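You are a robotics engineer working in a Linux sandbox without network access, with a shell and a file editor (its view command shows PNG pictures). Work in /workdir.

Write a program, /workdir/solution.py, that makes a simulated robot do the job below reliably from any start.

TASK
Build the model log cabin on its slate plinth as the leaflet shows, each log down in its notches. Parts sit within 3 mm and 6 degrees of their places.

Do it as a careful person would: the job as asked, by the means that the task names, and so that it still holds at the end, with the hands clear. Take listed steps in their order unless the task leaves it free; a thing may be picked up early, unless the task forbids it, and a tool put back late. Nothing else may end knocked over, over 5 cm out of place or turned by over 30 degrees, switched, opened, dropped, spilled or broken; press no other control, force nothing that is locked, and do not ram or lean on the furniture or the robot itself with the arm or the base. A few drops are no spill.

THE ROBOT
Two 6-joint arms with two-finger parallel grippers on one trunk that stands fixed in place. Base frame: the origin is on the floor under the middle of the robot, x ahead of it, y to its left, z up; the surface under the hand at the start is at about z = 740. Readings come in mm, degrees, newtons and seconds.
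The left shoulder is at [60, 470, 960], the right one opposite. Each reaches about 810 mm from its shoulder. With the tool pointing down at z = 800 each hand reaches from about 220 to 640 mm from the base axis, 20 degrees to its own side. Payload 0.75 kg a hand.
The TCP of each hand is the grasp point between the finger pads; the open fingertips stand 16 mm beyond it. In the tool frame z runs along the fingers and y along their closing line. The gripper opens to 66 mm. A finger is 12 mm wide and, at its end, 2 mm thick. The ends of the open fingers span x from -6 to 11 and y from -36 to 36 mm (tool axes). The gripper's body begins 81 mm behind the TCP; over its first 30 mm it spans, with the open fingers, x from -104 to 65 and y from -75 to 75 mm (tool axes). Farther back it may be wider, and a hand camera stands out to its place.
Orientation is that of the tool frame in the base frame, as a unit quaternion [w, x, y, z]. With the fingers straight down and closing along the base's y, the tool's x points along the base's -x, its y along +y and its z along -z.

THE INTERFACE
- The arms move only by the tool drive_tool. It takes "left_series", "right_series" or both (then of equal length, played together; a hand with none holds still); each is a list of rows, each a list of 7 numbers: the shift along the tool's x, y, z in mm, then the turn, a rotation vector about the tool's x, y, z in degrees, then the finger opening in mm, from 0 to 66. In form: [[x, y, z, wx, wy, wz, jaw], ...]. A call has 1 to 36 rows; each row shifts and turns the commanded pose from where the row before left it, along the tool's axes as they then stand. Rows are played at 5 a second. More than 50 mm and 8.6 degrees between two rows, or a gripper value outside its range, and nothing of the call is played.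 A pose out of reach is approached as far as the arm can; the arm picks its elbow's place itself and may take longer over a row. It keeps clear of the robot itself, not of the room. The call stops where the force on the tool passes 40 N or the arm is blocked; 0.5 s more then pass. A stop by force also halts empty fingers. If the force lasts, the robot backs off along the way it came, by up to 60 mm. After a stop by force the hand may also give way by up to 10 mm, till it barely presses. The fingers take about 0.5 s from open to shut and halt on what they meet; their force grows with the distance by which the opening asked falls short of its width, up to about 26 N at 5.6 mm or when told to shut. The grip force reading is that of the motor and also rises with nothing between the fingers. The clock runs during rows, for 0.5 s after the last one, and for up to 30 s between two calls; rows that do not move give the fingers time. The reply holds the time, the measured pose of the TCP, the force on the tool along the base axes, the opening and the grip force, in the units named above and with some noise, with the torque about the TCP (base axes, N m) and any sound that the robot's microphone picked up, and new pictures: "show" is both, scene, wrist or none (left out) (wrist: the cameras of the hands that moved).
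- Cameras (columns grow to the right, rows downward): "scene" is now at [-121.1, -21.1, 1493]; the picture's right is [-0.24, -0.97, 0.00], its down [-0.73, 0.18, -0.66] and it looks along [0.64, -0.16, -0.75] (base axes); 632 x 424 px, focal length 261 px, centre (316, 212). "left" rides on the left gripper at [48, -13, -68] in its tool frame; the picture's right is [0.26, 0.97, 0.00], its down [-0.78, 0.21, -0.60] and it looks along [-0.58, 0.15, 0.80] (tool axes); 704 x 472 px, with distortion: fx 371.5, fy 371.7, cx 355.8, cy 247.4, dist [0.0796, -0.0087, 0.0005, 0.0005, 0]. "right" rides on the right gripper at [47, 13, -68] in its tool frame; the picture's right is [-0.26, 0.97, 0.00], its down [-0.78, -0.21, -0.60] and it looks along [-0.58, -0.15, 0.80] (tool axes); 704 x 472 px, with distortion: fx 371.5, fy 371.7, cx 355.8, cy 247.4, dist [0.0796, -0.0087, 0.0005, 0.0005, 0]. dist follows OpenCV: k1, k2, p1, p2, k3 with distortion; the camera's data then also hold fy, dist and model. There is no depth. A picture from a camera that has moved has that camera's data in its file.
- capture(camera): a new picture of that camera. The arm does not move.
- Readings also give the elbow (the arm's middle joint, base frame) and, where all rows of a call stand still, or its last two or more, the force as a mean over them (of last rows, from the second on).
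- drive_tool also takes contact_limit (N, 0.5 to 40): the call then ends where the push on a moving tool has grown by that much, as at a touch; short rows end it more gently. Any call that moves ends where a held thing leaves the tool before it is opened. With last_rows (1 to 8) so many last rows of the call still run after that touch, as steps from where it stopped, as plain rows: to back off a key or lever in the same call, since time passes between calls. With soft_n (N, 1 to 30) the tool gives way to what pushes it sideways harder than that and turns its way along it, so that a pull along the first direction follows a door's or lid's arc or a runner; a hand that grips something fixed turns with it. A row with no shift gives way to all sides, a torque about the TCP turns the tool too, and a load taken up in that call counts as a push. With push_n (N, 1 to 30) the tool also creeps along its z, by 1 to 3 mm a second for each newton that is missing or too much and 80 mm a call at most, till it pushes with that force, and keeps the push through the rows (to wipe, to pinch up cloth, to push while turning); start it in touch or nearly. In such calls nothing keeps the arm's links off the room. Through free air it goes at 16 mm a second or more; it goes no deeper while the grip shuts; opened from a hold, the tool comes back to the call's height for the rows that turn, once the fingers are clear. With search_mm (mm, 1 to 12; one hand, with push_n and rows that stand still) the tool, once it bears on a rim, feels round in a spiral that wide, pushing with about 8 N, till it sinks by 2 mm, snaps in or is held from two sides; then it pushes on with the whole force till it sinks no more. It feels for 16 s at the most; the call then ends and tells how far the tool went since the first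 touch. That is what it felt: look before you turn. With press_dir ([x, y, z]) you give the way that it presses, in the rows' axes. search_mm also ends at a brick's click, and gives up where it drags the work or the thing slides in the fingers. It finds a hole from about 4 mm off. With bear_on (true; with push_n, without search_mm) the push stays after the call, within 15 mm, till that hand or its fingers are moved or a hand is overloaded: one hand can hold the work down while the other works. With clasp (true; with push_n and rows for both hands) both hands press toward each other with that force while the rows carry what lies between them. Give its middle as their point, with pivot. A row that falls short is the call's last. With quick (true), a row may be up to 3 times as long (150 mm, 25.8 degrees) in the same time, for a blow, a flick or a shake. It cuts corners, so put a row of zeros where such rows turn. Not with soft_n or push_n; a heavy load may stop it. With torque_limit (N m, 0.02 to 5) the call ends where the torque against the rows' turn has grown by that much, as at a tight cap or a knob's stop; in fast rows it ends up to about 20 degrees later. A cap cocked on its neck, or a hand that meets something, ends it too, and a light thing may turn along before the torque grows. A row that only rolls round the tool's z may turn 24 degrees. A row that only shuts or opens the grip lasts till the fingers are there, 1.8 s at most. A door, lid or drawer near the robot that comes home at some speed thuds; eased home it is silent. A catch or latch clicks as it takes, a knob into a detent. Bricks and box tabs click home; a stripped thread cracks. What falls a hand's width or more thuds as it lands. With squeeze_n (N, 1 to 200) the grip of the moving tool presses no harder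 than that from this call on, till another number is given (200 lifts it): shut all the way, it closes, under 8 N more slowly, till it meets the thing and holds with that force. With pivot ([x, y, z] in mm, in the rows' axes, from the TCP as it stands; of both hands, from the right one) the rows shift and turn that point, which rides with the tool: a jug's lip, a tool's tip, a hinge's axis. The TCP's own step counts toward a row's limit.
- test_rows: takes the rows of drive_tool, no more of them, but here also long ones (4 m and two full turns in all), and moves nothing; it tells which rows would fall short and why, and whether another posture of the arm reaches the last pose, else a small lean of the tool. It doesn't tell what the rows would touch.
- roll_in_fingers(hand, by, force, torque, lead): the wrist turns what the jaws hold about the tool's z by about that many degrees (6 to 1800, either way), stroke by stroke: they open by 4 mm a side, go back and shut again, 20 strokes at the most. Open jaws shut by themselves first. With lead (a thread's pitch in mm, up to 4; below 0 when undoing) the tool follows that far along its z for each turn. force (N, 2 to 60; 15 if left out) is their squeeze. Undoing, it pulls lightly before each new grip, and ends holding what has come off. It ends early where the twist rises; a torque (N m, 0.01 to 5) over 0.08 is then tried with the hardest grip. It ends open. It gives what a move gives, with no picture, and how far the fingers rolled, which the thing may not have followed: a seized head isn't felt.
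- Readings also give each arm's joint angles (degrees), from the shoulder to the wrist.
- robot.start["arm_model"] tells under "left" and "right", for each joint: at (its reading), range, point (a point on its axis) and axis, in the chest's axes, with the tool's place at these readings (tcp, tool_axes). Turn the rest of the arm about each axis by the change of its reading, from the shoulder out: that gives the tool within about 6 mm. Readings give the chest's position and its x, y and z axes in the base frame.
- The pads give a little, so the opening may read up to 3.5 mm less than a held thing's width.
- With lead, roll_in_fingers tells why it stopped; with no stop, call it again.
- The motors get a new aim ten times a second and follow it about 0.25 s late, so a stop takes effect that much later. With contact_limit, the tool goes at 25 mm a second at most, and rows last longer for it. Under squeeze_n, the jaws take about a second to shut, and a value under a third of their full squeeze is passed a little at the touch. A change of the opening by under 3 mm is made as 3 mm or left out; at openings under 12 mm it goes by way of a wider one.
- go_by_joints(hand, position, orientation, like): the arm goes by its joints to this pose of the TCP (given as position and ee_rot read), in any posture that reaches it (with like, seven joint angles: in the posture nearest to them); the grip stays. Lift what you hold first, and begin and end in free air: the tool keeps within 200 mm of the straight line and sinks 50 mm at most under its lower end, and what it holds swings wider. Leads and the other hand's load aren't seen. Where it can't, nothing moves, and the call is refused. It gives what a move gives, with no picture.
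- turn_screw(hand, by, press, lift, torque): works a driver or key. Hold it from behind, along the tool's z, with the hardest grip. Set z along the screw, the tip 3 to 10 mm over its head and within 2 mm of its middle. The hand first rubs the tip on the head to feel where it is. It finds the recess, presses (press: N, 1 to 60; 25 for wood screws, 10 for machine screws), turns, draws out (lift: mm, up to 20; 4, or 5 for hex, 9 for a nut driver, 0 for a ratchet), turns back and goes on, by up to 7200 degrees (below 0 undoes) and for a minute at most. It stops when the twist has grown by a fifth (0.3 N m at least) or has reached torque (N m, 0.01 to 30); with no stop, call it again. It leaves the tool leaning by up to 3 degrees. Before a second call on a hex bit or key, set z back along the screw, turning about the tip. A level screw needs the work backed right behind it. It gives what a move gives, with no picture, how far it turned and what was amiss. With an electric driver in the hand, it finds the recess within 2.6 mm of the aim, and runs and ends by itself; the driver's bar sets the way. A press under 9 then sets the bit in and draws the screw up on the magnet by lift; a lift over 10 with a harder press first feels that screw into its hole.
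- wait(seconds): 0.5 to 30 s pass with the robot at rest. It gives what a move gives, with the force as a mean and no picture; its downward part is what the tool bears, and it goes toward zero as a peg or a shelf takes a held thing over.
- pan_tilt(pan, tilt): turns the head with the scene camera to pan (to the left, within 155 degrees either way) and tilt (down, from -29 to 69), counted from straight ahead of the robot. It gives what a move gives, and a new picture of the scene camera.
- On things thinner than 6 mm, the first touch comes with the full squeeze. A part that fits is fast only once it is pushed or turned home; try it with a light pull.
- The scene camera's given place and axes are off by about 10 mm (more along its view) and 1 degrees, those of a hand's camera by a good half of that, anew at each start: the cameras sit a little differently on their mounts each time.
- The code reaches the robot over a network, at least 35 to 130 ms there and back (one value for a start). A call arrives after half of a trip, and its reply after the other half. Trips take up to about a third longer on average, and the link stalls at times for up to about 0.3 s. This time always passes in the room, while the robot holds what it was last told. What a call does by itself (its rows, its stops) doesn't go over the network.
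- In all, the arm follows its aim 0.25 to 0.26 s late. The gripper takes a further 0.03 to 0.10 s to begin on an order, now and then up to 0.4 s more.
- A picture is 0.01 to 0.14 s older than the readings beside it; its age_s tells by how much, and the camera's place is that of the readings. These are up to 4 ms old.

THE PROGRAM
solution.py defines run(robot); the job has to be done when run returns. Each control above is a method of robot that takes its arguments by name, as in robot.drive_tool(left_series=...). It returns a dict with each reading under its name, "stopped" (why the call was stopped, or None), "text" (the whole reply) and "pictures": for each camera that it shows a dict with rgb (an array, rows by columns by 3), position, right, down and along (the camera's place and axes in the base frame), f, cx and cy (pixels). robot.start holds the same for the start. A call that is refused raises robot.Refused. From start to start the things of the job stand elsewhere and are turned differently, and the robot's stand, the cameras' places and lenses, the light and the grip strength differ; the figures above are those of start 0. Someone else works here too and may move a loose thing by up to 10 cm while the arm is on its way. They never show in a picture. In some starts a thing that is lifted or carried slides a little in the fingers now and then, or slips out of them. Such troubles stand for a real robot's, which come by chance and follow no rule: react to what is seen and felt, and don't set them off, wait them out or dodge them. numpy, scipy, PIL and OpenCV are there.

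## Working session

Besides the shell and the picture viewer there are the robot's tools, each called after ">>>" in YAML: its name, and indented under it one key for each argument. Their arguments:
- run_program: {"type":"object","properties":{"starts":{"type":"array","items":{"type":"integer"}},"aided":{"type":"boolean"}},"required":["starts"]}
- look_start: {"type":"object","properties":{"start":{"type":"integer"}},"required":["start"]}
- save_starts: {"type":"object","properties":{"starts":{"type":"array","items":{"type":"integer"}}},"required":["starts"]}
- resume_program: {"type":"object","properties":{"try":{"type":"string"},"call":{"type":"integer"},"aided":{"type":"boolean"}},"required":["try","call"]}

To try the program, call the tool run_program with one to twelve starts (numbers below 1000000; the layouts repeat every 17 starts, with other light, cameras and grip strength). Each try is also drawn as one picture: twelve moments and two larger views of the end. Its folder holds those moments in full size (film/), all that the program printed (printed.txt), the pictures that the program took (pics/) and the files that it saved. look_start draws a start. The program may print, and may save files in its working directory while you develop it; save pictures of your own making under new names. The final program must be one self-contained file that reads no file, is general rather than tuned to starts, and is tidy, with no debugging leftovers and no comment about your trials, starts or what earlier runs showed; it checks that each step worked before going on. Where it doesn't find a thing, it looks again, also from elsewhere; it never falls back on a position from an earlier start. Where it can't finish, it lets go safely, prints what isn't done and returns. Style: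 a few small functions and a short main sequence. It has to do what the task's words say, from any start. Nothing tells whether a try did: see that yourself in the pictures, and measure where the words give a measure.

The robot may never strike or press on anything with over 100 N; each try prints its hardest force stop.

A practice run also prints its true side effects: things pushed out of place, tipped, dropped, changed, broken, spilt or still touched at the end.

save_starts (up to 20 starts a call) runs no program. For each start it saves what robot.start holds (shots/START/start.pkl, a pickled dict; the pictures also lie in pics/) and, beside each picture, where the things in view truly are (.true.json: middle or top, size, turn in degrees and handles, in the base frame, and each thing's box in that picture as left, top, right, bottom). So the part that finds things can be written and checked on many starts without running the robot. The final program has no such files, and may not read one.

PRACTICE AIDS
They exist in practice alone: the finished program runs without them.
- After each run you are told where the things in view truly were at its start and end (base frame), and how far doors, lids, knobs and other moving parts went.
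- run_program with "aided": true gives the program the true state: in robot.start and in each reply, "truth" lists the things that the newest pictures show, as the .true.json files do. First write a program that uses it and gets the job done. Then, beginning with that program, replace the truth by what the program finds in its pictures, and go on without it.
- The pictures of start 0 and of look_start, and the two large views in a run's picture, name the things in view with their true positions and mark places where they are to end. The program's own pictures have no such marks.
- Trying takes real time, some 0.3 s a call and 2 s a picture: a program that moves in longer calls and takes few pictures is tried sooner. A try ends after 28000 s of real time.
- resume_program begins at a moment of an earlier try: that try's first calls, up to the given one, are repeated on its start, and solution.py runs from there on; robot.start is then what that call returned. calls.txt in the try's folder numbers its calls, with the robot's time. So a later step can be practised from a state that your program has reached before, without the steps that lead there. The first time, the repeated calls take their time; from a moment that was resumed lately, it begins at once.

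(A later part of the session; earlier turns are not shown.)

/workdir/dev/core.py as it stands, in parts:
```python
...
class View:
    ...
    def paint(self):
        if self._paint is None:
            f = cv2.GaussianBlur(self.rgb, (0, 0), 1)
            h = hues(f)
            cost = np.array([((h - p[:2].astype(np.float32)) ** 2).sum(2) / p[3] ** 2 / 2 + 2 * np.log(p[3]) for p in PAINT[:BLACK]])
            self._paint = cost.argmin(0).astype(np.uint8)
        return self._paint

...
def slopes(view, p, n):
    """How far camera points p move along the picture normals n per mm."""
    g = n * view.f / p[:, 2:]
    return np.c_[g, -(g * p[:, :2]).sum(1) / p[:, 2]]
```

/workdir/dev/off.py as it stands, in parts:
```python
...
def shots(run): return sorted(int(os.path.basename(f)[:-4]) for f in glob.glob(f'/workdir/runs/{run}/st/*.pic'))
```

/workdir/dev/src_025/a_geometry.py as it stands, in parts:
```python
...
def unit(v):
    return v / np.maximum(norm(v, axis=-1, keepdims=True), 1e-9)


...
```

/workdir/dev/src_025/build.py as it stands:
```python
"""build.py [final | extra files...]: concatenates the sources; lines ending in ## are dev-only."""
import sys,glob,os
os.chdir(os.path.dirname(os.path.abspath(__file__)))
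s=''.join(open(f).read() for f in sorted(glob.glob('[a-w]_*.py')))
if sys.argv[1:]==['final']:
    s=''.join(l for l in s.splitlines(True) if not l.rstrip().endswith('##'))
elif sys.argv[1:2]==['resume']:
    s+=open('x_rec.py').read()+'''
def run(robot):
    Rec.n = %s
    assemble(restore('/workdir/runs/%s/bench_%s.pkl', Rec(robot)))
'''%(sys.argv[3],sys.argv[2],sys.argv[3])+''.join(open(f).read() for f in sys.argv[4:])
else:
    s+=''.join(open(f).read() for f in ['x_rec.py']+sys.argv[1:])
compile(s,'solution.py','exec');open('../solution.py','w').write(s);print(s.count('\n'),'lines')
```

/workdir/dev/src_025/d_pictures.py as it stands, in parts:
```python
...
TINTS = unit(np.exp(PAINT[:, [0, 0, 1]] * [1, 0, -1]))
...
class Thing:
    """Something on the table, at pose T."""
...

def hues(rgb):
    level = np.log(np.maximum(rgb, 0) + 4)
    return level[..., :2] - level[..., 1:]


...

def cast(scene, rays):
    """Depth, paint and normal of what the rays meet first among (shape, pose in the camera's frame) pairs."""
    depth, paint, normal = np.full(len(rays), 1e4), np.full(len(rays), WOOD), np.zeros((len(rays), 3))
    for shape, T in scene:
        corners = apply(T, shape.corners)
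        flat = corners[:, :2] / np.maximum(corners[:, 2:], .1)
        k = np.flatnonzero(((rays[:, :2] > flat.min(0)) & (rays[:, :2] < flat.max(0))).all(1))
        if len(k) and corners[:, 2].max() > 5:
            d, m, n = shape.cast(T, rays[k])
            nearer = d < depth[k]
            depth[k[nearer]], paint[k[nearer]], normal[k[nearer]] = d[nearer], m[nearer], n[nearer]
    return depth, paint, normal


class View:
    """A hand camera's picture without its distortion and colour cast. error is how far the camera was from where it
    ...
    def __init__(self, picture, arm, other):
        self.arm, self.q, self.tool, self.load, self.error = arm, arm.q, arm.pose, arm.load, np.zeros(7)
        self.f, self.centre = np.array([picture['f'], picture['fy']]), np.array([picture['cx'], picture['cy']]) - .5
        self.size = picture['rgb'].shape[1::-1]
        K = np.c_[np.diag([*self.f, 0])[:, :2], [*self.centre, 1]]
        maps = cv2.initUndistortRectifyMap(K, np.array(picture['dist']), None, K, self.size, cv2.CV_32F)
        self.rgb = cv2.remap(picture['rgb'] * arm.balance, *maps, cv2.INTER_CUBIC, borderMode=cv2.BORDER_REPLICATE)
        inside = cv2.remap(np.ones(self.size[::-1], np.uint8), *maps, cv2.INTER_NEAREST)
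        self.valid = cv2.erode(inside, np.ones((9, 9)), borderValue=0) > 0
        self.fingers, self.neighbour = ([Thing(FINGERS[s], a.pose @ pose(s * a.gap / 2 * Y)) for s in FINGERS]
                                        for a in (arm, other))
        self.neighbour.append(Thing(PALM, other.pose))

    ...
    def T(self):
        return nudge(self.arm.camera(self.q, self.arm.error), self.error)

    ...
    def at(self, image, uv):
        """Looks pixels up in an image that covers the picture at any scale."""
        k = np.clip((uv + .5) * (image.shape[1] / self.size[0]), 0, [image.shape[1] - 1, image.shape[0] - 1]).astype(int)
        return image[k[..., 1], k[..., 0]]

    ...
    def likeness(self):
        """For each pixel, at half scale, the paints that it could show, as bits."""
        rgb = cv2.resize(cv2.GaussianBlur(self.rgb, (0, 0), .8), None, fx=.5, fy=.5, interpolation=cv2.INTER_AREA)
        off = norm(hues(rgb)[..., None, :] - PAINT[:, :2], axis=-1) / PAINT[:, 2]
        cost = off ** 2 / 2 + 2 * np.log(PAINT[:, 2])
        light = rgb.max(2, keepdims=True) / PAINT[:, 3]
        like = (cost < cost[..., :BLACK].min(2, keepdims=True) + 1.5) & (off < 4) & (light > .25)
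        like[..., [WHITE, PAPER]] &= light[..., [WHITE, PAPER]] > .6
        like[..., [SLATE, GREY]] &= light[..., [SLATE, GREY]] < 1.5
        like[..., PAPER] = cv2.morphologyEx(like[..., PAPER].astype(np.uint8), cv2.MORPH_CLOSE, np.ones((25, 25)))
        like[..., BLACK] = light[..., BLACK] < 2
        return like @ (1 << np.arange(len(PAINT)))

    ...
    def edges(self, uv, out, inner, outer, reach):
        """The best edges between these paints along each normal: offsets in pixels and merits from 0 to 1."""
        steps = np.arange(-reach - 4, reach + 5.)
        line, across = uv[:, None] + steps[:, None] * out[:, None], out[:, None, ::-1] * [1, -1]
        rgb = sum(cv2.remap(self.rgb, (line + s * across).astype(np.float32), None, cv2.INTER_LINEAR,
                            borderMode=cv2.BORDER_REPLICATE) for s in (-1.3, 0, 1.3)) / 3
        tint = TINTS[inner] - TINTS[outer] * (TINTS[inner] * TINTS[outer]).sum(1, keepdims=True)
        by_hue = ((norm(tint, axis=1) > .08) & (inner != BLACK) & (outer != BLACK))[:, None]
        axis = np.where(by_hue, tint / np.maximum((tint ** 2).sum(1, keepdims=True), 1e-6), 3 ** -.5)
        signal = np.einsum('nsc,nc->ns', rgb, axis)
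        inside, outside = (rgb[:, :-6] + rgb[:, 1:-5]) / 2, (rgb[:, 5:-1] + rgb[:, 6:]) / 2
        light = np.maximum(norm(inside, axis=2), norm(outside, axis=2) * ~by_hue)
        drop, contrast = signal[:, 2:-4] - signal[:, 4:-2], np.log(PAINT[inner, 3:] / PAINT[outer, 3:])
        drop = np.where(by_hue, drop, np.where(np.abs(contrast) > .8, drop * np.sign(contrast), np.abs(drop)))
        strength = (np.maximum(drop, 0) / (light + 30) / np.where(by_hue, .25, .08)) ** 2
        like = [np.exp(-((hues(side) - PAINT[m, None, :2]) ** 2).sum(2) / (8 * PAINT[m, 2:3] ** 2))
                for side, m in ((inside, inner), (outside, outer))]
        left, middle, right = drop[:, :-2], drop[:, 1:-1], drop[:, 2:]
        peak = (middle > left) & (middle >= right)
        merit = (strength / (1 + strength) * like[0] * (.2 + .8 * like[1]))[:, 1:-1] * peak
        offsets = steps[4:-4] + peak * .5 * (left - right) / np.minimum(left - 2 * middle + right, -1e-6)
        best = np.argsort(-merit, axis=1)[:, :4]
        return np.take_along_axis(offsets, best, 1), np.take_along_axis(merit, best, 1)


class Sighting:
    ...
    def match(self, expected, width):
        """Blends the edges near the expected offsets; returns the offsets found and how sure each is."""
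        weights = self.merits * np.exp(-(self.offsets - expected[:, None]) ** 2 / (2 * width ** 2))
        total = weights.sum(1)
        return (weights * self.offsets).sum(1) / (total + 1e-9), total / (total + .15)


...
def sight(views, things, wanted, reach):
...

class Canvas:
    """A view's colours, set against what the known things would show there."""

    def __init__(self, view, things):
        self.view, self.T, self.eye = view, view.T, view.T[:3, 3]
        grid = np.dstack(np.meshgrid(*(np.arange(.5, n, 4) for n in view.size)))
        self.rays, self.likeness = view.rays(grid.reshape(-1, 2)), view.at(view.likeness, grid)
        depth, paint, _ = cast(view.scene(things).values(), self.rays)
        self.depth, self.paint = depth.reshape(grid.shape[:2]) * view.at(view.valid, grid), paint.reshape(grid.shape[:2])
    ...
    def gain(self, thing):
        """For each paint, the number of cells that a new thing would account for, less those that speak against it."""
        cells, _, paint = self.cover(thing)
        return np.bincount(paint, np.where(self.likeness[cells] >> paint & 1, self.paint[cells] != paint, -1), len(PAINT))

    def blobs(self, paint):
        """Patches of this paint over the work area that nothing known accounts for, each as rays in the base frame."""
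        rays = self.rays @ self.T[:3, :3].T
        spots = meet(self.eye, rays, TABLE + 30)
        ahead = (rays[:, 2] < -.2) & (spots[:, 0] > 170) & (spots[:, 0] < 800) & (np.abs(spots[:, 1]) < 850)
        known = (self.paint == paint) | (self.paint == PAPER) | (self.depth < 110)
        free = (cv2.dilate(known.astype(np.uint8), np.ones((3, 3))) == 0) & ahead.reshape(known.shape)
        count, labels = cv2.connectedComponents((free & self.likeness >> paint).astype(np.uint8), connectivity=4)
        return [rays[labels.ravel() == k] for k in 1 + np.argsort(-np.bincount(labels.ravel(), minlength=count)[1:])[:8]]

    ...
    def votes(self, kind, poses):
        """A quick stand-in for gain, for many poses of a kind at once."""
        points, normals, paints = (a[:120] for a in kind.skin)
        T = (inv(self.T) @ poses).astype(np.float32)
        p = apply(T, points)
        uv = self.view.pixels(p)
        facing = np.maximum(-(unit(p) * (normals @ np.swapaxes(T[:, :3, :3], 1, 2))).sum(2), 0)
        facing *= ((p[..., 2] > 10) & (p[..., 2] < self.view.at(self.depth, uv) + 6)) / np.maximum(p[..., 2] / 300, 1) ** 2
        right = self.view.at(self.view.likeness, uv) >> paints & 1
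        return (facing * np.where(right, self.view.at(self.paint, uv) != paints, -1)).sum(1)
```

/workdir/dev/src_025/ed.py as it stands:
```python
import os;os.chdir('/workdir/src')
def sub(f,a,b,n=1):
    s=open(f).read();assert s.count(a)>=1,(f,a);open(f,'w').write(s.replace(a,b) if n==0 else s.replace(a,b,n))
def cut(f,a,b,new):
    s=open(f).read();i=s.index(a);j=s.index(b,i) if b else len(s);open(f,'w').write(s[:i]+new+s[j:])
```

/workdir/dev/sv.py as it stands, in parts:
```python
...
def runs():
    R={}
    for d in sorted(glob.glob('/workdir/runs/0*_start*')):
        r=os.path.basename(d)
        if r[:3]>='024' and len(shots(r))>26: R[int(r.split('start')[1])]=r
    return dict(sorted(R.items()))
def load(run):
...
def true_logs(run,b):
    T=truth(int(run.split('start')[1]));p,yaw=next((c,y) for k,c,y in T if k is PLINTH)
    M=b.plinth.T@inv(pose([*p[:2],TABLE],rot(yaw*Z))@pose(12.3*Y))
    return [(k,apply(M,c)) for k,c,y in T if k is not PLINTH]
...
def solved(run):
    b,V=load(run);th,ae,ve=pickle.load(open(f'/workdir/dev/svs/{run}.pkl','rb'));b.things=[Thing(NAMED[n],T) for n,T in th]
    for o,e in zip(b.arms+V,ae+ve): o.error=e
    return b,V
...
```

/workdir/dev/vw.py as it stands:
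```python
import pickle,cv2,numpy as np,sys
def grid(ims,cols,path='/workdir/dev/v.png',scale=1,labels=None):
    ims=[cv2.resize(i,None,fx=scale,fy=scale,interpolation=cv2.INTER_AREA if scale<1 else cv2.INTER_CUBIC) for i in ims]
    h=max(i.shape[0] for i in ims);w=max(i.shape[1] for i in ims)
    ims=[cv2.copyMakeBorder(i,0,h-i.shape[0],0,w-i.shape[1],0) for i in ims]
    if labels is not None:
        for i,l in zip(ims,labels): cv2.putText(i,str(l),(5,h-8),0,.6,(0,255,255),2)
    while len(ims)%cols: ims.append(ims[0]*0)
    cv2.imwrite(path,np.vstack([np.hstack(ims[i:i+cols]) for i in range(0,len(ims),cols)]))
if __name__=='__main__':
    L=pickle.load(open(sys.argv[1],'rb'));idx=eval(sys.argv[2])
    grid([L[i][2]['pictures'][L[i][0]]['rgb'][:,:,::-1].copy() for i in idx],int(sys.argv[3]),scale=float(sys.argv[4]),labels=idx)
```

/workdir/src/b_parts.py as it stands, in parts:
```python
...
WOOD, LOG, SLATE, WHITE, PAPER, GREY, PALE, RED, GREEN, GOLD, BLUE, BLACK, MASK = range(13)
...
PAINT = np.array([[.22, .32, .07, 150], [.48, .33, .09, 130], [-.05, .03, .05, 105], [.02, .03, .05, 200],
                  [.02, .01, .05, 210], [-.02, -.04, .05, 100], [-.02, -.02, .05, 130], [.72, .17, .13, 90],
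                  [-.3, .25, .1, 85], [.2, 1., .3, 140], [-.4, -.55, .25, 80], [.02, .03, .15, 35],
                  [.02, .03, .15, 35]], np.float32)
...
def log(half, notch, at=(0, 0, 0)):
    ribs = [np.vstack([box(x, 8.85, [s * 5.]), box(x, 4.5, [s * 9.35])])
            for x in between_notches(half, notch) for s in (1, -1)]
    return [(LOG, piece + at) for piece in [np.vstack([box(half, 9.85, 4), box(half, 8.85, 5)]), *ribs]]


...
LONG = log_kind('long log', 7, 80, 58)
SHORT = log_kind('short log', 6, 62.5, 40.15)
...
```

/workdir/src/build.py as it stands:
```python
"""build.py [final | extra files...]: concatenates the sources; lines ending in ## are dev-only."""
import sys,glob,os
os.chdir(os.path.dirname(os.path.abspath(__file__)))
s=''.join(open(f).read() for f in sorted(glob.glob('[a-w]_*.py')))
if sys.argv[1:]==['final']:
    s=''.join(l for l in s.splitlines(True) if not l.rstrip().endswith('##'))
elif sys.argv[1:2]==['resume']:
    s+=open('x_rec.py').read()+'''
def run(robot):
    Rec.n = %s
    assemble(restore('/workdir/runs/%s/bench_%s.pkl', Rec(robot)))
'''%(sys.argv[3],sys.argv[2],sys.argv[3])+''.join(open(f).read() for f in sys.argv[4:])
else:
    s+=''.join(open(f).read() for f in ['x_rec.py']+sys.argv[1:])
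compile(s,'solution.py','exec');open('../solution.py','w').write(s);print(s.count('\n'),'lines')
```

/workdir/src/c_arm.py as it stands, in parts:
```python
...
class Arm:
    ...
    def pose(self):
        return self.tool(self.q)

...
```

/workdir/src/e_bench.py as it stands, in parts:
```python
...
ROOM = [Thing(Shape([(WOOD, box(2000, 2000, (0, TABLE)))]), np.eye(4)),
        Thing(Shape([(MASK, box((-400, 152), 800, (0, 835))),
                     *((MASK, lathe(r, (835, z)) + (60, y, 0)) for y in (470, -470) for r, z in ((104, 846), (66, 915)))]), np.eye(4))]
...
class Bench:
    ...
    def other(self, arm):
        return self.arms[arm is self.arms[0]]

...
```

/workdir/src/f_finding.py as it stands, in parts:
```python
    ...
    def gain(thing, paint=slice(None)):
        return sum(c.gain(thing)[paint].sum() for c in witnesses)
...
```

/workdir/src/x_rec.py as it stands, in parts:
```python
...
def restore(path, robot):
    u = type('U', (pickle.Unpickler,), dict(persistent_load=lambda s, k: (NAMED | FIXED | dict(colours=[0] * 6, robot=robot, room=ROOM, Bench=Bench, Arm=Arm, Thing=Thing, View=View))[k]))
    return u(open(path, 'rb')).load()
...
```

```bash
cd /workdir/src && cp -r /workdir/src /workdir/dev/src_027 && cat > /tmp/e1.py <<'E'
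import sys;sys.path.insert(0,'/workdir/src')
from ed import *
f='d_pictures.py'
cut(f,'def hues(rgb):','def cast(scene, rays):','''def hues(rgb, ceiling=np.inf, paints=WOOD):
    """How far the hues of these colours are from those of the paints. A channel that is washed out, above the
    ceiling, may truly be brighter."""
    level = np.log(np.maximum(rgb, 0) + 4) - np.log(TINTS[paints])
    level += (rgb > ceiling) * np.minimum(level.max(-1, keepdims=True) - level, .4)
    return level[..., :2] - level[..., 1:]


def white_balance(rgb):
    """Gains for red, green and blue that give the table, the trays, the logs and the slate their usual colours."""
    rgb, casts = rgb[rgb[..., 0] > 70], np.arange(-.2, .2, .005)
    hue = hues(rgb[rgb.max(1) < 245])
    counts = [np.histogram2d(*(hue - usual).T, casts)[0] for usual in ((0, 0), (-.065, -.072), (.23, -.005), (-.28, -.275))]
    score = sum(weight * np.log(cv2.GaussianBlur(n, (0, 0), 2) + len(hue) / 1e5) for weight, n in zip((2, 1, 1, 1), counts))
    tint = casts[np.array(np.unravel_index(score.argmax(), score.shape))] + .0025
    gains = np.exp([-tint[0], 0, tint[1]])
    wood = norm(hues(rgb * gains, 245 * gains), axis=1) < .12
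    return (gains * 122 / np.median(rgb[wood, 1])).astype(np.float32)


''')
sub(f,"""        inside = cv2.remap(np.ones""","""        self.ceiling = (np.maximum(cv2.blur(picture['rgb'], (5, 5)).max((0, 1)), 225) - 16) * arm.balance
        inside = cv2.remap(np.ones""")
sub(f,"off = norm(hues(rgb)[..., None, :] - PAINT[:, :2], axis=-1) / PAINT[:, 2]","off = norm(hues(rgb[..., None, :], self.ceiling, range(len(PAINT))), axis=-1) / PAINT[:, 2]")
sub(f,"np.exp(-((hues(side) - PAINT[m, None, :2]) ** 2).sum(2)","np.exp(-(hues(side, self.ceiling, m[:, None]) ** 2).sum(2)")
sub(f,"""        return np.bincount(paint, np.where(self.likeness[cells] >> paint & 1, self.paint[cells] != paint, -1), len(PAINT))""",
"""        return np.bincount(paint, evidence(self.likeness[cells], paint, self.paint[cells]), len(PAINT))""")
sub(f,"""        count, labels = cv2.connectedComponents((free & self.likeness >> paint).astype(np.uint8), connectivity=4)""",
"""        free &= evidence(self.likeness, paint, self.paint) > 0
        count, labels = cv2.connectedComponents(free.astype(np.uint8), connectivity=4)""")
sub(f,"""        right = self.view.at(self.view.likeness, uv) >> paints & 1
        return (facing * np.where(right, self.view.at(self.paint, uv) != paints, -1)).sum(1)""",
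"""        return (facing * evidence(self.view.at(self.view.likeness, uv), paints, self.view.at(self.paint, uv))).sum(1)""")
sub(f,'''class Canvas:''','''def evidence(likeness, new, known):
    """1 where only the new paint suits a pixel, 0 where the known one does too, and -1 where the new one doesn't."""
    return np.where(likeness >> new & 1, ~likeness >> known & 1, -1)


class Canvas:''')
E
cat ed.py; python /tmp/e1.py && python build.py && cd ../dev && export OMP_NUM_THREADS=1 OPENBLAS_NUM_THREADS=1 && cat >> off.py <<'E'
import functools
@functools.cache
def new_balance(run,name):
    C=[]
    for n in shots(run):
        p=pickle.load(open(f'/workdir/runs/{run}/st/{n}.pic','rb'))
        if p['name']==name: C.append(cv2.blur(cv2.imdecode(p['rgb'],1).astype(np.float32),(5,5))[::5,::5])
        if len(C)==6: break
    return white_balance(np.vstack(C))
def view_at(run,n):
    b=restore(f'/workdir/runs/{run}/st/{n}.pkl',None);p=pickle.load(open(f'/workdir/runs/{run}/st/{n}.pic','rb'));p['rgb']=cv2.imdecode(p['rgb'],1)
    a=b.arms[p['name']=='left']
    if shots(run)[0]<10: a.balance=new_balance(run,a.name)
    return b,View(p,a,b.other(a))
E
cat > t54.py <<'E'
import sys;sys.path.insert(0,'/workdir/dev')
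from off import *
import sv
for s,run in sv.runs().items():
    b=restore(f'/workdir/runs/{run}/st/{shots(run)[27]}.pkl',None)
    print(s,*[(new_balance(run,a.name)/a.balance).round(2) for a in b.arms],end='; ')
b,V=sv.solved('027_start23');ims=[]
for v in [v for v in V if v.arm.name=='right'][:6]:
    t=time.time();L=v.likeness;print(time.time()-t)
    im=np.zeros((*L.shape,3),np.uint8);im[...,2]=(L>>LOG&1)*255;im[...,1]=(L>>WOOD&1)*110+(L>>GREEN&1)*145;im[...,0]=(L>>RED&1)*255
    ims+=[cv2.resize(np.clip(v.rgb[...,::-1],0,255).astype(np.uint8),L.shape[::-1]),im]
grid(ims,4,scale=1.2)
E
python t54.py
```

```text
import os;os.chdir('/workdir/src')
def sub(f,a,b,n=1):
    s=open(f).read();assert s.count(a)>=1,(f,a);open(f,'w').write(s.replace(a,b) if n==0 else s.replace(a,b,n))
def cut(f,a,b,new):
    s=open(f).read();i=s.index(a);j=s.index(b,i) if b else len(s);open(f,'w').write(s[:i]+new+s[j:])
1626 lines
8 [1.01 1.01 1.01] [1. 1. 1.]; 13 [1. 1. 1.] [0.97 0.97 0.97]; 17 [1.01 1.01 1.01] [0.98 0.98 0.98]; 18 [1.01 1.01 1.01] [0.98 0.98 0.98]; 19 [1.01 1.01 1.01] [0.97 0.97 0.97]; 20 [0.99 0.99 0.99] [0.98 0.98 0.98]; 21 [1. 1. 1.] [1. 1. 1.]; 22 [1. 1. 1.] [1. 1. 1.]; 23 [0.83 0.83 0.83] [0.99 0.99 0.99]; 24 [0.99 0.99 0.99] [0.99 0.99 0.99]; 25 [1. 1. 1.] [0.97 0.97 0.97]; 26 [1.02 1.02 1.02] [1.01 1.01 1.01]; 28 [1.01 1.01 1.01] [1. 1. 1.]; 29 [1.01 1.01 1.01] [1. 1. 1.]; 30 [1.01 1.01 1.01] [0.97 0.97 0.97]; 31 [0.99 0.99 0.99] [0.99 0.99 0.99]; 32 [1. 1. 1.] [0.98 0.98 0.98]; 0.14672231674194336
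0.10621070861816406
0.10327768325805664
0.10470223426818848
0.10492396354675293
0.10477876663208008
```

View /workdir/dev/v.png

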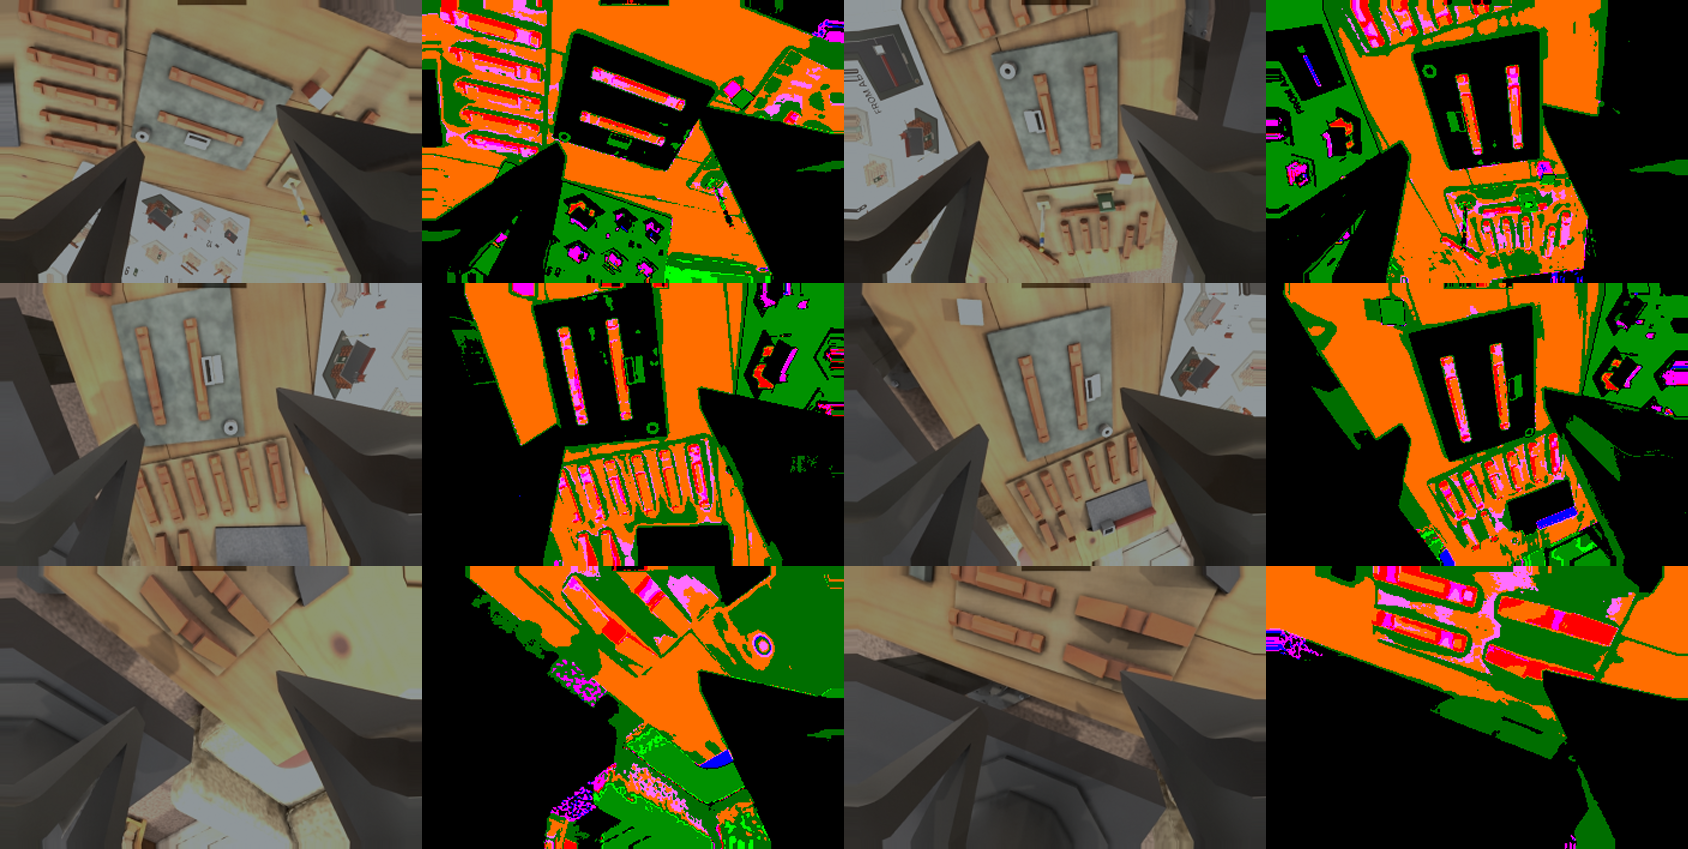

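```bash
cd /workdir/src && python - <<'E'
from ed import *
f='d_pictures.py'
sub(f,"- level, .4)","- level, .2)")
sub(f,"225) - 16)","225) - 12)")
E
python build.py && cd ../dev && export OMP_NUM_THREADS=1 OPENBLAS_NUM_THREADS=1 && sed -i 's/^for s,run in sv.runs().items():/for s,run in []:/' t54.py && python t54.py >/dev/null && timeout 550 python sv.py 23 29 32 30; grep survey /tmp/sv_027_start23.txt
```

```text
1626 lines
027_start23 L6 passes 3 129s leaflet [226. -16.] ['long log@381,265 off 51', 'no long log']
027_start29 L12 passes 3 85s leaflet [214. -41.] []
027_start32 L15 passes 2 57s leaflet [259. -28.] []
027_start30 L13 passes 3 87s leaflet [142. -49.] ['short log@222,-420 off 999', 'short log@274,-421 off 999', 'short log@326,-422 off 999', 'short log@378,-423 off 999', 'long log@368,188 off 49', 'short log@429,-424 off 999', 'short log@481,-424 off 999', 'no long log', 'no short log']
survey leaflet 0.77 | roof 0.75 | chimney 0.80 | door 0.68 | flagpole 0.69 | long log 0.81 | long log 0.69 | long log 0.79 | long log 0.67 | long log 0.76 | long log 0.78 | long log 0.80 | gable 0.72 | gable 0.63 | short log 0.78 | short log 0.78 | short log 0.75 | short log 0.78 | short log 0.74 | long log 0.71
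survey leaflet 0.77 | roof 0.75 | chimney 0.79 | door 0.68 | flagpole 0.68 | gable 0.72 | gable 0.65 | short log 0.78 | short log 0.78 | short log 0.75 | short log 0.78 | short log 0.74 | long log 0.68 | long log 0.81 | long log 0.78 | long log 0.76 | long log 0.79 | long log 0.80 | short log 0.74
survey leaflet 0.77 | roof 0.75 | chimney 0.79 | door 0.68 | flagpole 0.68 | gable 0.72 | gable 0.65 | short log 0.78 | short log 0.78 | short log 0.75 | short log 0.78 | short log 0.74 | long log 0.69 | long log 0.81 | long log 0.78 | long log 0.76 | long log 0.78 | long log 0.80 | short log 0.74
```

View /workdir/dev/v.png

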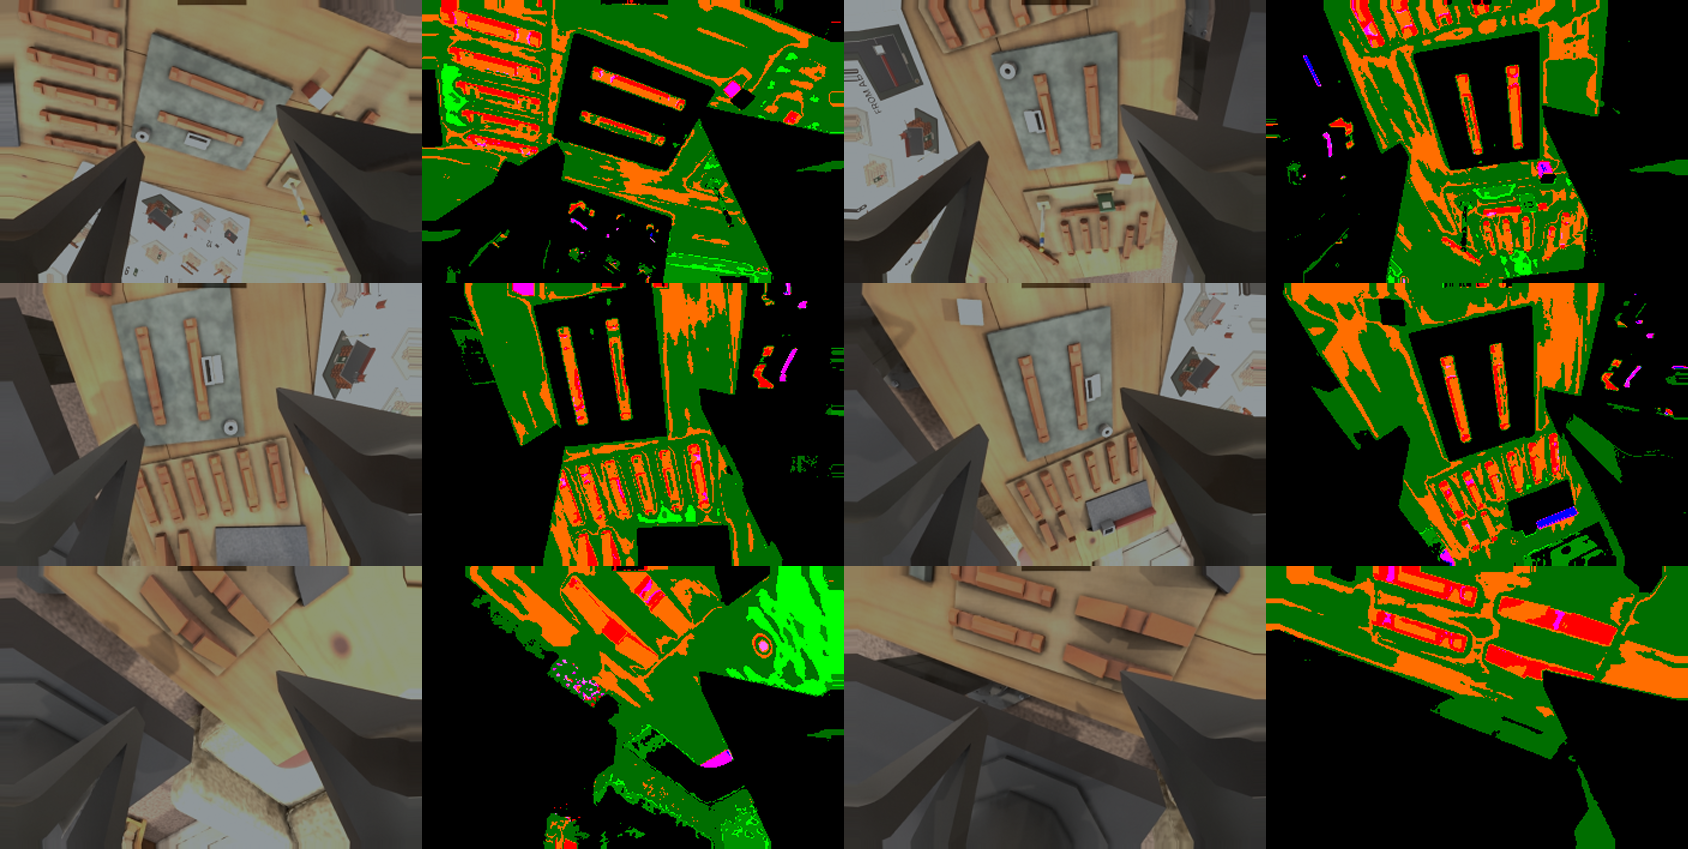

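```bash
cd /workdir/dev && cut -c1-200 /tmp/sv_027_start30.txt | head -48; echo; grep -E "survey" ../runs/027_start30/out.txt | cut -c1-330 | head -3; echo; tail -16 /tmp/sv_027_start23.txt | cut -c1-250
```

```text
  explain | leaflet 22528/23537 0.48 [ 538. -166.  743.] [-0.37 -0.    0.93]
  explain | roof 7157/767 0.69 [ 422. -596.  746.] [-0.    0.08  1.  ]
  explain | chimney 622/553 0.73 [239. -22. 751.] [0.   1.   0.05]
  explain | door 401/348 0.63 [304.  14. 749.] [ 0. -0.  1.]
  explain | flagpole 172/18 0.65 [449.  14. 749.] [ 0. -0.  1.]
  explain | long log 1423/1423 0.61 [ 327. -441.  758.] [ 0.02 -0.01  1.  ] | short log 1562/1562 0.70 [ 327. -423.  759.] [0. 0. 1.] | gable 1124/1124 0.50 [ 327. -425.  748.] [ 0.03 -0.08  1.  ]
  explain | long log 2050/2050 0.73 [379.  65. 759.] [-0. -0.  1.] | short log 1890/1890 0.68 [362.  68. 759.] [-0.  0.  1.]
  explain | gable 1266/1266 0.63 [312. 173. 749.] [ 0.02 -0.07  1.  ] | long log 1593/1593 0.75 [314. 191. 759.] [ 0. -0.  1.] | short log 1342/1342 0.70 [313. 173. 760.] [-0.03 -0.07  1.  ] | gable 1
  explain | gable 627/627 0.55 [419. 170. 752.] [ 0.02 -0.13  0.99] | long log 818/818 0.66 [418. 187. 759.] [0. 0. 1.] | short log 718/718 0.53 [418. 182. 757.] [-0.05  0.02  1.  ] | gable 650/650 0.
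  explain | long log 1146/1146 0.75 [366. 189. 759.] [-0. -0.  1.] | short log 1046/1046 0.73 [365. 172. 760.] [-0.02  0.04  1.  ] | gable 956/956 0.61 [366. 171. 752.] [ 0.   -0.05  1.  ]
  explain | gable 1134/1134 0.65 [ 222. -575.  749.] [0. 0. 1.] | gable 1000/1000 0.42 [ 231. -575.  756.] [-0.03  1.   -0.06] | long log 852/852 0.45 [ 221. -484.  758.] [ 0.07 -0.01  1.  ] | short l
  explain | gable 874/874 0.43 [ 271. -554.  740.] [ 0.31 -0.05  0.95] | gable 715/715 0.35 [ 281. -582.  743.] [-0.21  0.98  0.01] | long log 954/954 0.51 [ 273. -506.  761.] [-0.13  0.04  0.99] | sh
  explain | gable 678/678 0.63 [264. 218. 748.] [ 0.05 -0.17  0.98] | long log 824/824 0.77 [263. 235. 759.] [ 0. -0.  1.] | short log 754/754 0.75 [266. 218. 759.] [-0.02 -0.04  1.  ] | gable 681/681
  explain | gable 764/764 0.64 [202. 174. 744.] [ 0.05 -0.46  0.89] | long log 1074/1074 0.74 [210. 194. 759.] [0. 0. 1.] | short log 872/872 0.68 [210. 176. 759.] [-0.04  0.03  1.  ]
  explain | long log 631/631 0.62 [ 484. -441.  757.] [ 0.05 -0.05  1.  ] | short log 808/808 0.75 [ 484. -424.  759.] [ 0. -0.  1.] | gable 688/688 0.62 [ 485. -424.  754.] [-0.01 -0.22  0.98]
  explain | long log 988/988 0.64 [471. 186. 757.] [-0.01 -0.01  1.  ] | short log 882/882 0.62 [472. 172. 753.] [0.02 0.05 1.  ]
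  explain | long log 908/908 0.58 [ 431. -405.  761.] [-0.01 -0.02  1.  ] | short log 1200/1200 0.75 [ 431. -423.  760.] [0.01 0.02 1.  ] | gable 924/924 0.56 [ 431. -424.  756.] [ 0. -0.  1.]
  explain | long log 952/952 0.59 [ 379. -442.  759.] [ 0. -0.  1.] | short log 1141/1141 0.72 [ 379. -424.  759.] [ 0. -0.  1.] | gable 799/799 0.51 [ 379. -424.  753.] [0.   0.13 0.99]
  explain | gable 920/920 0.61 [ 222. -421.  754.] [-0.   -0.2   0.98] | long log 838/838 0.66 [ 221. -439.  755.] [0.07 0.15 0.99] | short log 1038/1038 0.71 [ 223. -421.  760.] [-0.01 -0.07  1.  ] |
  explain | gable 414/414 0.60 [ 273. -576.  746.] [-0.01  0.03  1.  ] | short log 327/327 0.49 [ 272. -576.  755.] [0.07 0.04 1.  ] | gable 414/414 0.60 [ 273. -576.  747.] [-0.    0.03  1.  ]
survey leaflet 0.49 | roof 0.78 | chimney 0.75 | door 0.69 | flagpole 0.72 | short log 0.78 | long log 0.76 | long log 0.77 | long log 0.76 | long log 0.77 | gable 0.73 | long log 0.57 | long log 0.78
  explain | leaflet 30747/32202 0.82 [ 535. -264.  743.] [ 0.02 -0.    1.  ]
  explain | gable 1234/1234 0.62 [312. 171. 748.] [ 0.05 -0.06  1.  ] | long log 1260/1260 0.55 [312. 148. 761.] [0.02 0.07 1.  ] | short log 1334/1334 0.69 [313. 173. 760.] [-0.03 -0.05  1.  ] | gabl
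  explain | long log 928/928 0.50 [364. 140. 761.] [ 0.   -0.02  1.  ] | short log 1051/1051 0.74 [365. 171. 760.] [-0.03  0.02  1.  ] | gable 952/952 0.58 [365. 171. 751.] [ 0.01 -0.04  1.  ]
  explain | long log 2103/2103 0.75 [379.  65. 759.] [0. 0. 1.] | short log 1925/1925 0.70 [361.  67. 759.] [0. 0. 1.]
  explain | gable 668/668 0.66 [264. 217. 749.] [ 0.05 -0.17  0.99] | long log 832/832 0.78 [262. 235. 759.] [ 0. -0.  1.] | short log 751/751 0.75 [265. 217. 761.] [-0.04 -0.12  0.99] | gable 673/673
  explain | gable 673/673 0.58 [419. 170. 752.] [ 0.01 -0.13  0.99] | long log 858/858 0.77 [418. 187. 759.] [-0.  0.  1.] | short log 761/761 0.62 [418. 179. 759.] [-0.03  0.03  1.  ]
  explain | long log 1094/1094 0.76 [209. 193. 759.] [0. 0. 1.] | short log 911/911 0.61 [210. 193. 760.] [-0.04  0.02  1.  ]
  explain | gable 833/833 0.59 [479. 174. 737.] [-0.06 -0.41  0.91] | long log 1039/1039 0.72 [470. 186. 759.] [0. 0. 1.] | short log 938/938 0.66 [471. 174. 756.] [-0.12  0.03  0.99]
  explain | gable 981/981 0.69 [ 273. -422.  752.] [ 0.01 -0.19  0.98] | long log 967/967 0.76 [ 275. -440.  759.] [-0.  0.  1.] | short log 1095/1095 0.81 [ 275. -422.  759.] [0. 0. 1.] | gable 981/9
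survey roof 0.78 | chimney 0.75 | door 0.70 | flagpole 0.72 | short log 0.78 | gable 0.73 | short log 0.78 | short log 0.79 | short log 0.78 | short log 0.80 | gable 0.74 | leaflet 0.79 | short log 0.
  explain | gable 1180/1180 0.50 [ 327. -422.  746.] [ 0.09 -0.01  1.  ] | gable 1319/1319 0.63 [ 327. -423.  765.] [ 0.01 -0.03 -1.  ] | long log 1478/1478 0.66 [ 327. -441.  759.] [ 0. -0.  1.] | sh
  explain | gable 1133/1133 0.57 [312. 189. 743.] [-0.08 -0.06  1.  ] | gable 1062/1062 0.63 [311. 169. 742.] [0.19 0.09 0.98] | long log 1486/1486 0.76 [313. 190. 759.] [-0. -0. -1.] | short log 1238
  explain | gable 752/752 0.56 [365. 204. 771.] [-0.    0.07 -1.  ] | long log 755/755 0.60 [364. 154. 762.] [ 0.01 -0.    1.  ] | short log 1056/1056 0.74 [365. 171. 761.] [ 0.04 -0.03  1.  ] | gable
  explain | gable 1048/1048 0.64 [ 431. -424.  765.] [-0.01  0.11 -0.99] | long log 987/987 0.62 [ 431. -441.  758.] [0.01 0.   1.  ] | short log 1212/1212 0.79 [ 431. -424.  759.] [ 0. -0.  1.] | gab
  explain | gable 901/901 0.65 [ 272. -425.  743.] [ 0.15 -0.15  0.98] | gable 988/988 0.77 [ 276. -422.  766.] [ 0.01  0.14 -0.99] | long log 890/890 0.73 [ 274. -440.  760.] [-0.02  0.66 -0.75] | sh
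  explain | long log 991/991 0.65 [ 379. -441.  759.] [ 0. -0.  1.] | short log 1183/1183 0.78 [ 379. -423.  759.] [ 0. -0.  1.] | gable 834/834 0.54 [ 379. -423.  753.] [-0.01  0.11  0.99]
  explain | gable 993/993 0.70 [ 221. -422.  752.] [ 0.01 -0.25  0.97] | gable 1111/1111 0.78 [ 225. -422.  766.] [ 0.    0.32 -0.95] | long log 908/908 0.73 [ 222. -440.  759.] [-0.    0.71  0.71] | 
  explain | gable 712/712 0.64 [ 485. -425.  751.] [-0.01 -0.23  0.97] | gable 712/712 0.65 [ 485. -425.  751.] [-0.01 -0.23  0.97] | long log 654/654 0.62 [ 484. -442.  756.] [ 0.03 -0.07  1.  ] | sh
survey roof 0.78 | chimney 0.75 | door 0.70 | flagpole 0.72 | gable 0.73 | gable 0.74 | leaflet 0.79 | long log 0.76 | long log 0.78 | long log 0.77 | long log 0.77 | long log 0.72 | short log 0.78 | 

survey leaflet 0.79 | roof 0.78 | chimney 0.75 | door 0.69 | flagpole 0.70 | short log 0.78 | long log 0.76 | long log 0.78 | long log 0.77 | short log 0.68 | gable 0.74 | long log 0.77 | long log 0.76 | gable 0.73 | long log 0.78 | short log 0.78 | short log 0.79 | short log 0.80 | short log 0.78 | short log 0.80
survey leaflet 0.78 | roof 0.78 | chimney 0.75 | door 0.69 | flagpole 0.71 | long log 0.76 | long log 0.77 | long log 0.77 | gable 0.74 | long log 0.76 | long log 0.77 | gable 0.73 | long log 0.78 | short log 0.78 | short log 0.79 | long log 0.72 | short log 0.81 | short log 0.78 | short log 0.78 | short log 0.80
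survey leaflet 0.82 | roof 0.78 | chimney 0.76 | door 0.72 | flagpole 0.72 | gable 0.73 | gable 0.75 | long log 0.78

survey leaflet 0.77 | roof 0.75 | chimney 0.79 | door 0.68 | flagpole 0.68 | gable 0.72 | gable 0.65 | short log 0.78 | short log 0.78 | short log 0.75 | short log 0.78 | short log 0.74 | long log 0.68 | long log 0.81 | long log 0.78 | long log 0.76 
  explain
  explain | short log -3/-3 0.09 [316.  80. 948.] [-0.6  -0.78  0.2 ]
  explain | gable 355/355 0.18 [ 226. -408.  762.] [-0.24 -0.71  0.66] | gable 353/353 0.19 [ 224. -410.  757.] [0.23 0.73 0.65] | long log -60/-60 0.29 [ 242. -391.  753.] [ 0.18 -0.21  0.96] | short log 146/146 0.15 [ 233. -384.  748.] [0.07 0.04 1
  explain | gable 35/35 0.25 [ 244. -441.  750.] [-0.1  -0.08  0.99] | gable 91/91 0.25 [ 245. -428.  758.] [0.45 0.25 0.86] | long log -56/-56 0.30 [ 243. -419.  752.] [-0.06  0.34  0.94] | short log 37/37 0.28 [ 241. -415.  749.] [-0. -0.  1.]
  explain
  explain
  explain | short log 170/170 0.12 [ 235. -438.  771.] [0.55 0.21 0.81]
  explain | long log -186/-186 0.31 [ 248. -466.  765.] [ 0.11 -0.21  0.97]
  explain
  explain | gable -93/-93 0.23 [ 247. -420.  764.] [0.27 0.11 0.96] | short log -48/-48 0.12 [ 232. -387.  750.] [ 0.13 -0.04  0.99]
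  explain
  explain
  explain | gable -122/-122 0.23 [ 250. -405.  771.] [-0.2  -0.78 -0.6 ] | long log -283/-283 0.27 [ 248. -420.  771.] [-0.28  0.29  0.92] | short log 38/38 0.21 [ 224. -392.  755.] [-0.12  0.37  0.92]
  explain
survey leaflet 0.77 | roof 0.75 | chimney 0.79 | door 0.68 | flagpole 0.68 | gable 0.72 | gable 0.65 | short log 0.78 | short log 0.78 | short log 0.75 | short log 0.78 | short log 0.74 | long log 0.69 | long log 0.81 | long log 0.78 | long log 0.76 
```

```bash
cd /workdir/dev && export OMP_NUM_THREADS=1 OPENBLAS_NUM_THREADS=1 && cat > t55.py <<'E'
import sys;sys.path.insert(0,'/workdir/dev')
from off import *
import sv
def shares(t,V,things):
    ss=sight(V,things,[t],9)
    sure=np.concatenate([s.match(np.zeros(len(s.clear)),1.5)[1][s.clear] for s in ss]);w=np.vstack([(unit(s.slopes[t][s.clear,:3])@t.T[:3,:3])**2 for s in ss])
    return np.r_[sure.mean(),sure@w/w.sum(0)]
def one(run):
    b,V=sv.solved(run);T=sv.true_logs(run,b);R=[];oth=[]
    for t in b.things:
        if t.kind not in (LONG,SHORT):
            if t.kind.count: oth.append('%s %s'%(t.kind.name[:4],(100*shares(t,V,b.things)).round().astype(int)))
            continue
        if min(norm(c-t.middle) for k,c in T if k is t.kind)>9: continue
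        O=[x for x in b.things if x is not t];W=sorted(V,key=lambda v:norm(v.T[:3,3]-t.middle))[:12];C=[Canvas(v,O+ROOM[1:]) for v in W]
        k2=LONG if t.kind is SHORT else SHORT
        H=[t]+[Thing(k2,t.T@pose(s*17.5*X)) for s in (1,-1)]
        R.append([np.r_[shares(h,W,O+[h]),sum(c.gain(h).sum() for c in C)] for h in H])
    R=np.array(R);r=(R[:,1:]/R[:,:1]).max(1)
    return '%s n%d true min %s med %s | false/true max %s med %s\n     %s'%(run[9:],len(R),R[:,0,:4].min(0),np.median(R[:,0,:4],0),r.max(0)[[0,1,4]],np.median(r,0)[[0,1,4]],' '.join(oth))
from multiprocessing import Pool
with Pool(2) as p:
    for l in p.imap(one,list(sv.runs().values())): print(l,flush=True)
E
timeout 570 python t55.py
```

```text
8 n13 true min [0.76 0.7  0.75 0.75] med [0.79 0.8  0.79 0.79] | false/true max [0.96 0.89 0.93] med [0.89 0.69 0.83]
     plin [80 80 80 81] leaf [80 82 74 81] roof [76 74 79 73] chim [79 80 78 80] door [72 71 72 72] flag [69 70 68 74] gabl [77 75 79 72] gabl [76 75 77 70]
13 n13 true min [0.74 0.68 0.75 0.73] med [0.78 0.79 0.78 0.78] | false/true max [0.94 1.02 0.9 ] med [0.91 0.71 0.83]
     plin [82 82 82 82] leaf [78 80 71 80] roof [77 78 78 74] chim [77 76 78 79] door [74 71 75 78] flag [74 74 73 76] gabl [71 75 71 68] gabl [72 74 72 69]
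17 n13 true min [0.74 0.63 0.76 0.75] med [0.77 0.75 0.78 0.78] | false/true max [0.95 1.16 0.89] med [0.91 0.84 0.82]
     plin [82 81 82 82] leaf [77 80 64 79] roof [76 76 77 76] chim [78 78 77 79] door [74 71 74 79] flag [76 75 76 78] gabl [77 78 77 76] gabl [69 79 66 75]
18 n13 true min [0.76 0.72 0.74 0.72] med [0.78 0.79 0.78 0.77] | false/true max [0.95 1.   0.93] med [0.89 0.68 0.83]
     plin [81 81 81 80] roof [76 76 77 74] chim [78 79 77 80] door [71 72 69 78] flag [73 72 73 75] gabl [68 75 66 66] gabl [80 79 81 78] leaf [68 81 63 56]
19 n13 true min [0.75 0.66 0.76 0.74] med [0.77 0.79 0.77 0.77] | false/true max [0.94 1.   0.92] med [0.92 0.77 0.84]
     plin [81 81 81 81] roof [78 78 79 76] chim [80 79 80 80] door [72 69 73 78] flag [72 71 72 76] gabl [64 79 60 74] gabl [72 76 71 74] leaf [76 78 64 78]
20 n13 true min [0.7  0.67 0.67 0.7 ] med [0.78 0.78 0.79 0.78] | false/true max [0.96 1.1  0.9 ] med [0.91 0.78 0.82]
     plin [79 78 79 79] leaf [80 82 71 81] roof [76 75 78 77] chim [74 69 78 80] door [71 70 71 79] flag [69 68 68 72] gabl [75 74 77 67] gabl [77 77 79 75]
21 n13 true min [0.74 0.68 0.76 0.76] med [0.79 0.8  0.79 0.79] | false/true max [0.97 0.96 0.91] med [0.91 0.72 0.85]
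     plin [78 78 78 78] leaf [76 80 64 79] roof [76 76 77 75] chim [78 78 78 81] door [72 68 74 78] flag [68 70 66 72] gabl [79 76 80 80] gabl [73 80 71 79]
22 n13 true min [0.76 0.66 0.78 0.77] med [0.79 0.8  0.8  0.79] | false/true max [0.93 0.99 0.89] med [0.89 0.74 0.83]
     plin [80 80 80 80] leaf [74 81 71 64] roof [77 76 78 76] chim [79 78 80 77] door [70 70 68 77] flag [71 69 71 73] gabl [79 79 80 76] gabl [79 78 79 80]
23 n12 true min [0.69 0.72 0.67 0.68] med [0.76 0.76 0.76 0.75] | false/true max [0.94 1.   0.91] med [0.9  0.75 0.86]
     plin [79 79 79 80] leaf [76 79 58 81] roof [74 74 75 74] chim [79 80 79 80] door [68 68 69 70] flag [68 70 66 72] gabl [72 71 73 65] gabl [66 69 65 64]
24 n13 true min [0.75 0.68 0.75 0.75] med [0.77 0.78 0.78 0.78] | false/true max [0.96 1.14 0.92] med [0.9  0.77 0.85]
     plin [81 80 81 81] leaf [76 80 48 81] roof [77 77 77 74] chim [79 78 79 81] door [71 68 73 77] flag [73 74 72 75] gabl [74 74 74 71] gabl [70 74 70 66]
25 n13 true min [0.74 0.72 0.74 0.71] med [0.78 0.77 0.78 0.78] | false/true max [0.93 0.83 0.91] med [0.89 0.65 0.85]
     plin [81 80 81 81] leaf [78 80 67 81] roof [76 75 79 73] chim [79 80 78 81] door [72 70 73 77] flag [71 70 71 76] gabl [76 75 77 69] gabl [78 77 81 74]
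26 n13 true min [0.74 0.69 0.76 0.7 ] med [0.78 0.79 0.79 0.79] | false/true max [0.97 1.04 0.98] med [0.91 0.9  0.81]
     plin [81 81 81 81] leaf [75 82 77 59] roof [75 76 77 72] chim [80 80 80 81] door [71 69 71 77] flag [72 73 71 72] gabl [74 74 75 69] gabl [71 73 72 67]
28 n13 true min [0.72 0.63 0.73 0.66] med [0.78 0.8  0.78 0.77] | false/true max [0.97 1.1  0.91] med [0.92 0.88 0.86]
     plin [80 80 80 80] leaf [75 80 59 81] roof [73 75 74 69] chim [78 78 79 78] door [71 70 71 76] flag [71 70 71 72] gabl [76 79 76 76] gabl [67 75 66 70]
29 n13 true min [0.76 0.72 0.75 0.74] med [0.77 0.78 0.78 0.76] | false/true max [0.94 1.01 0.95] med [0.91 0.83 0.87]
     plin [79 78 79 79] leaf [78 80 72 77] roof [74 75 75 71] chim [78 78 78 77] door [70 66 70 77] flag [70 70 70 71] gabl [79 80 78 80] gabl [66 80 61 79]
30 n6 true min [0.74 0.76 0.72 0.75] med [0.76 0.78 0.76 0.75] | false/true max [0.96 0.87 0.91] med [0.92 0.79 0.88]
     plin [81 81 81 80] roof [78 80 77 73] chim [75 73 77 76] door [69 67 69 76] flag [72 72 72 74] gabl [73 76 72 75] gabl [74 75 74 72] leaf [78 80 73 79]
31 n13 true min [0.74 0.62 0.76 0.72] med [0.77 0.76 0.78 0.76] | false/true max [0.94 1.04 0.92] med [0.92 0.82 0.87]
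     plin [82 81 82 82] leaf [76 79 60 80] roof [73 74 74 69] chim [78 78 78 79] door [72 69 73 79] flag [73 73 75 74] gabl [77 74 78 67] gabl [62 67 60 70]
32 n13 true min [0.75 0.7  0.76 0.75] med [0.78 0.77 0.79 0.78] | false/true max [0.96 0.97 0.9 ] med [0.9  0.76 0.81]
     plin [80 80 79 80] leaf [76 80 53 81] roof [75 74 76 77] chim [79 79 79 78] door [71 68 71 77] flag [73 73 72 74] gabl [78 75 80 65] gabl [74 75 74 72]
```

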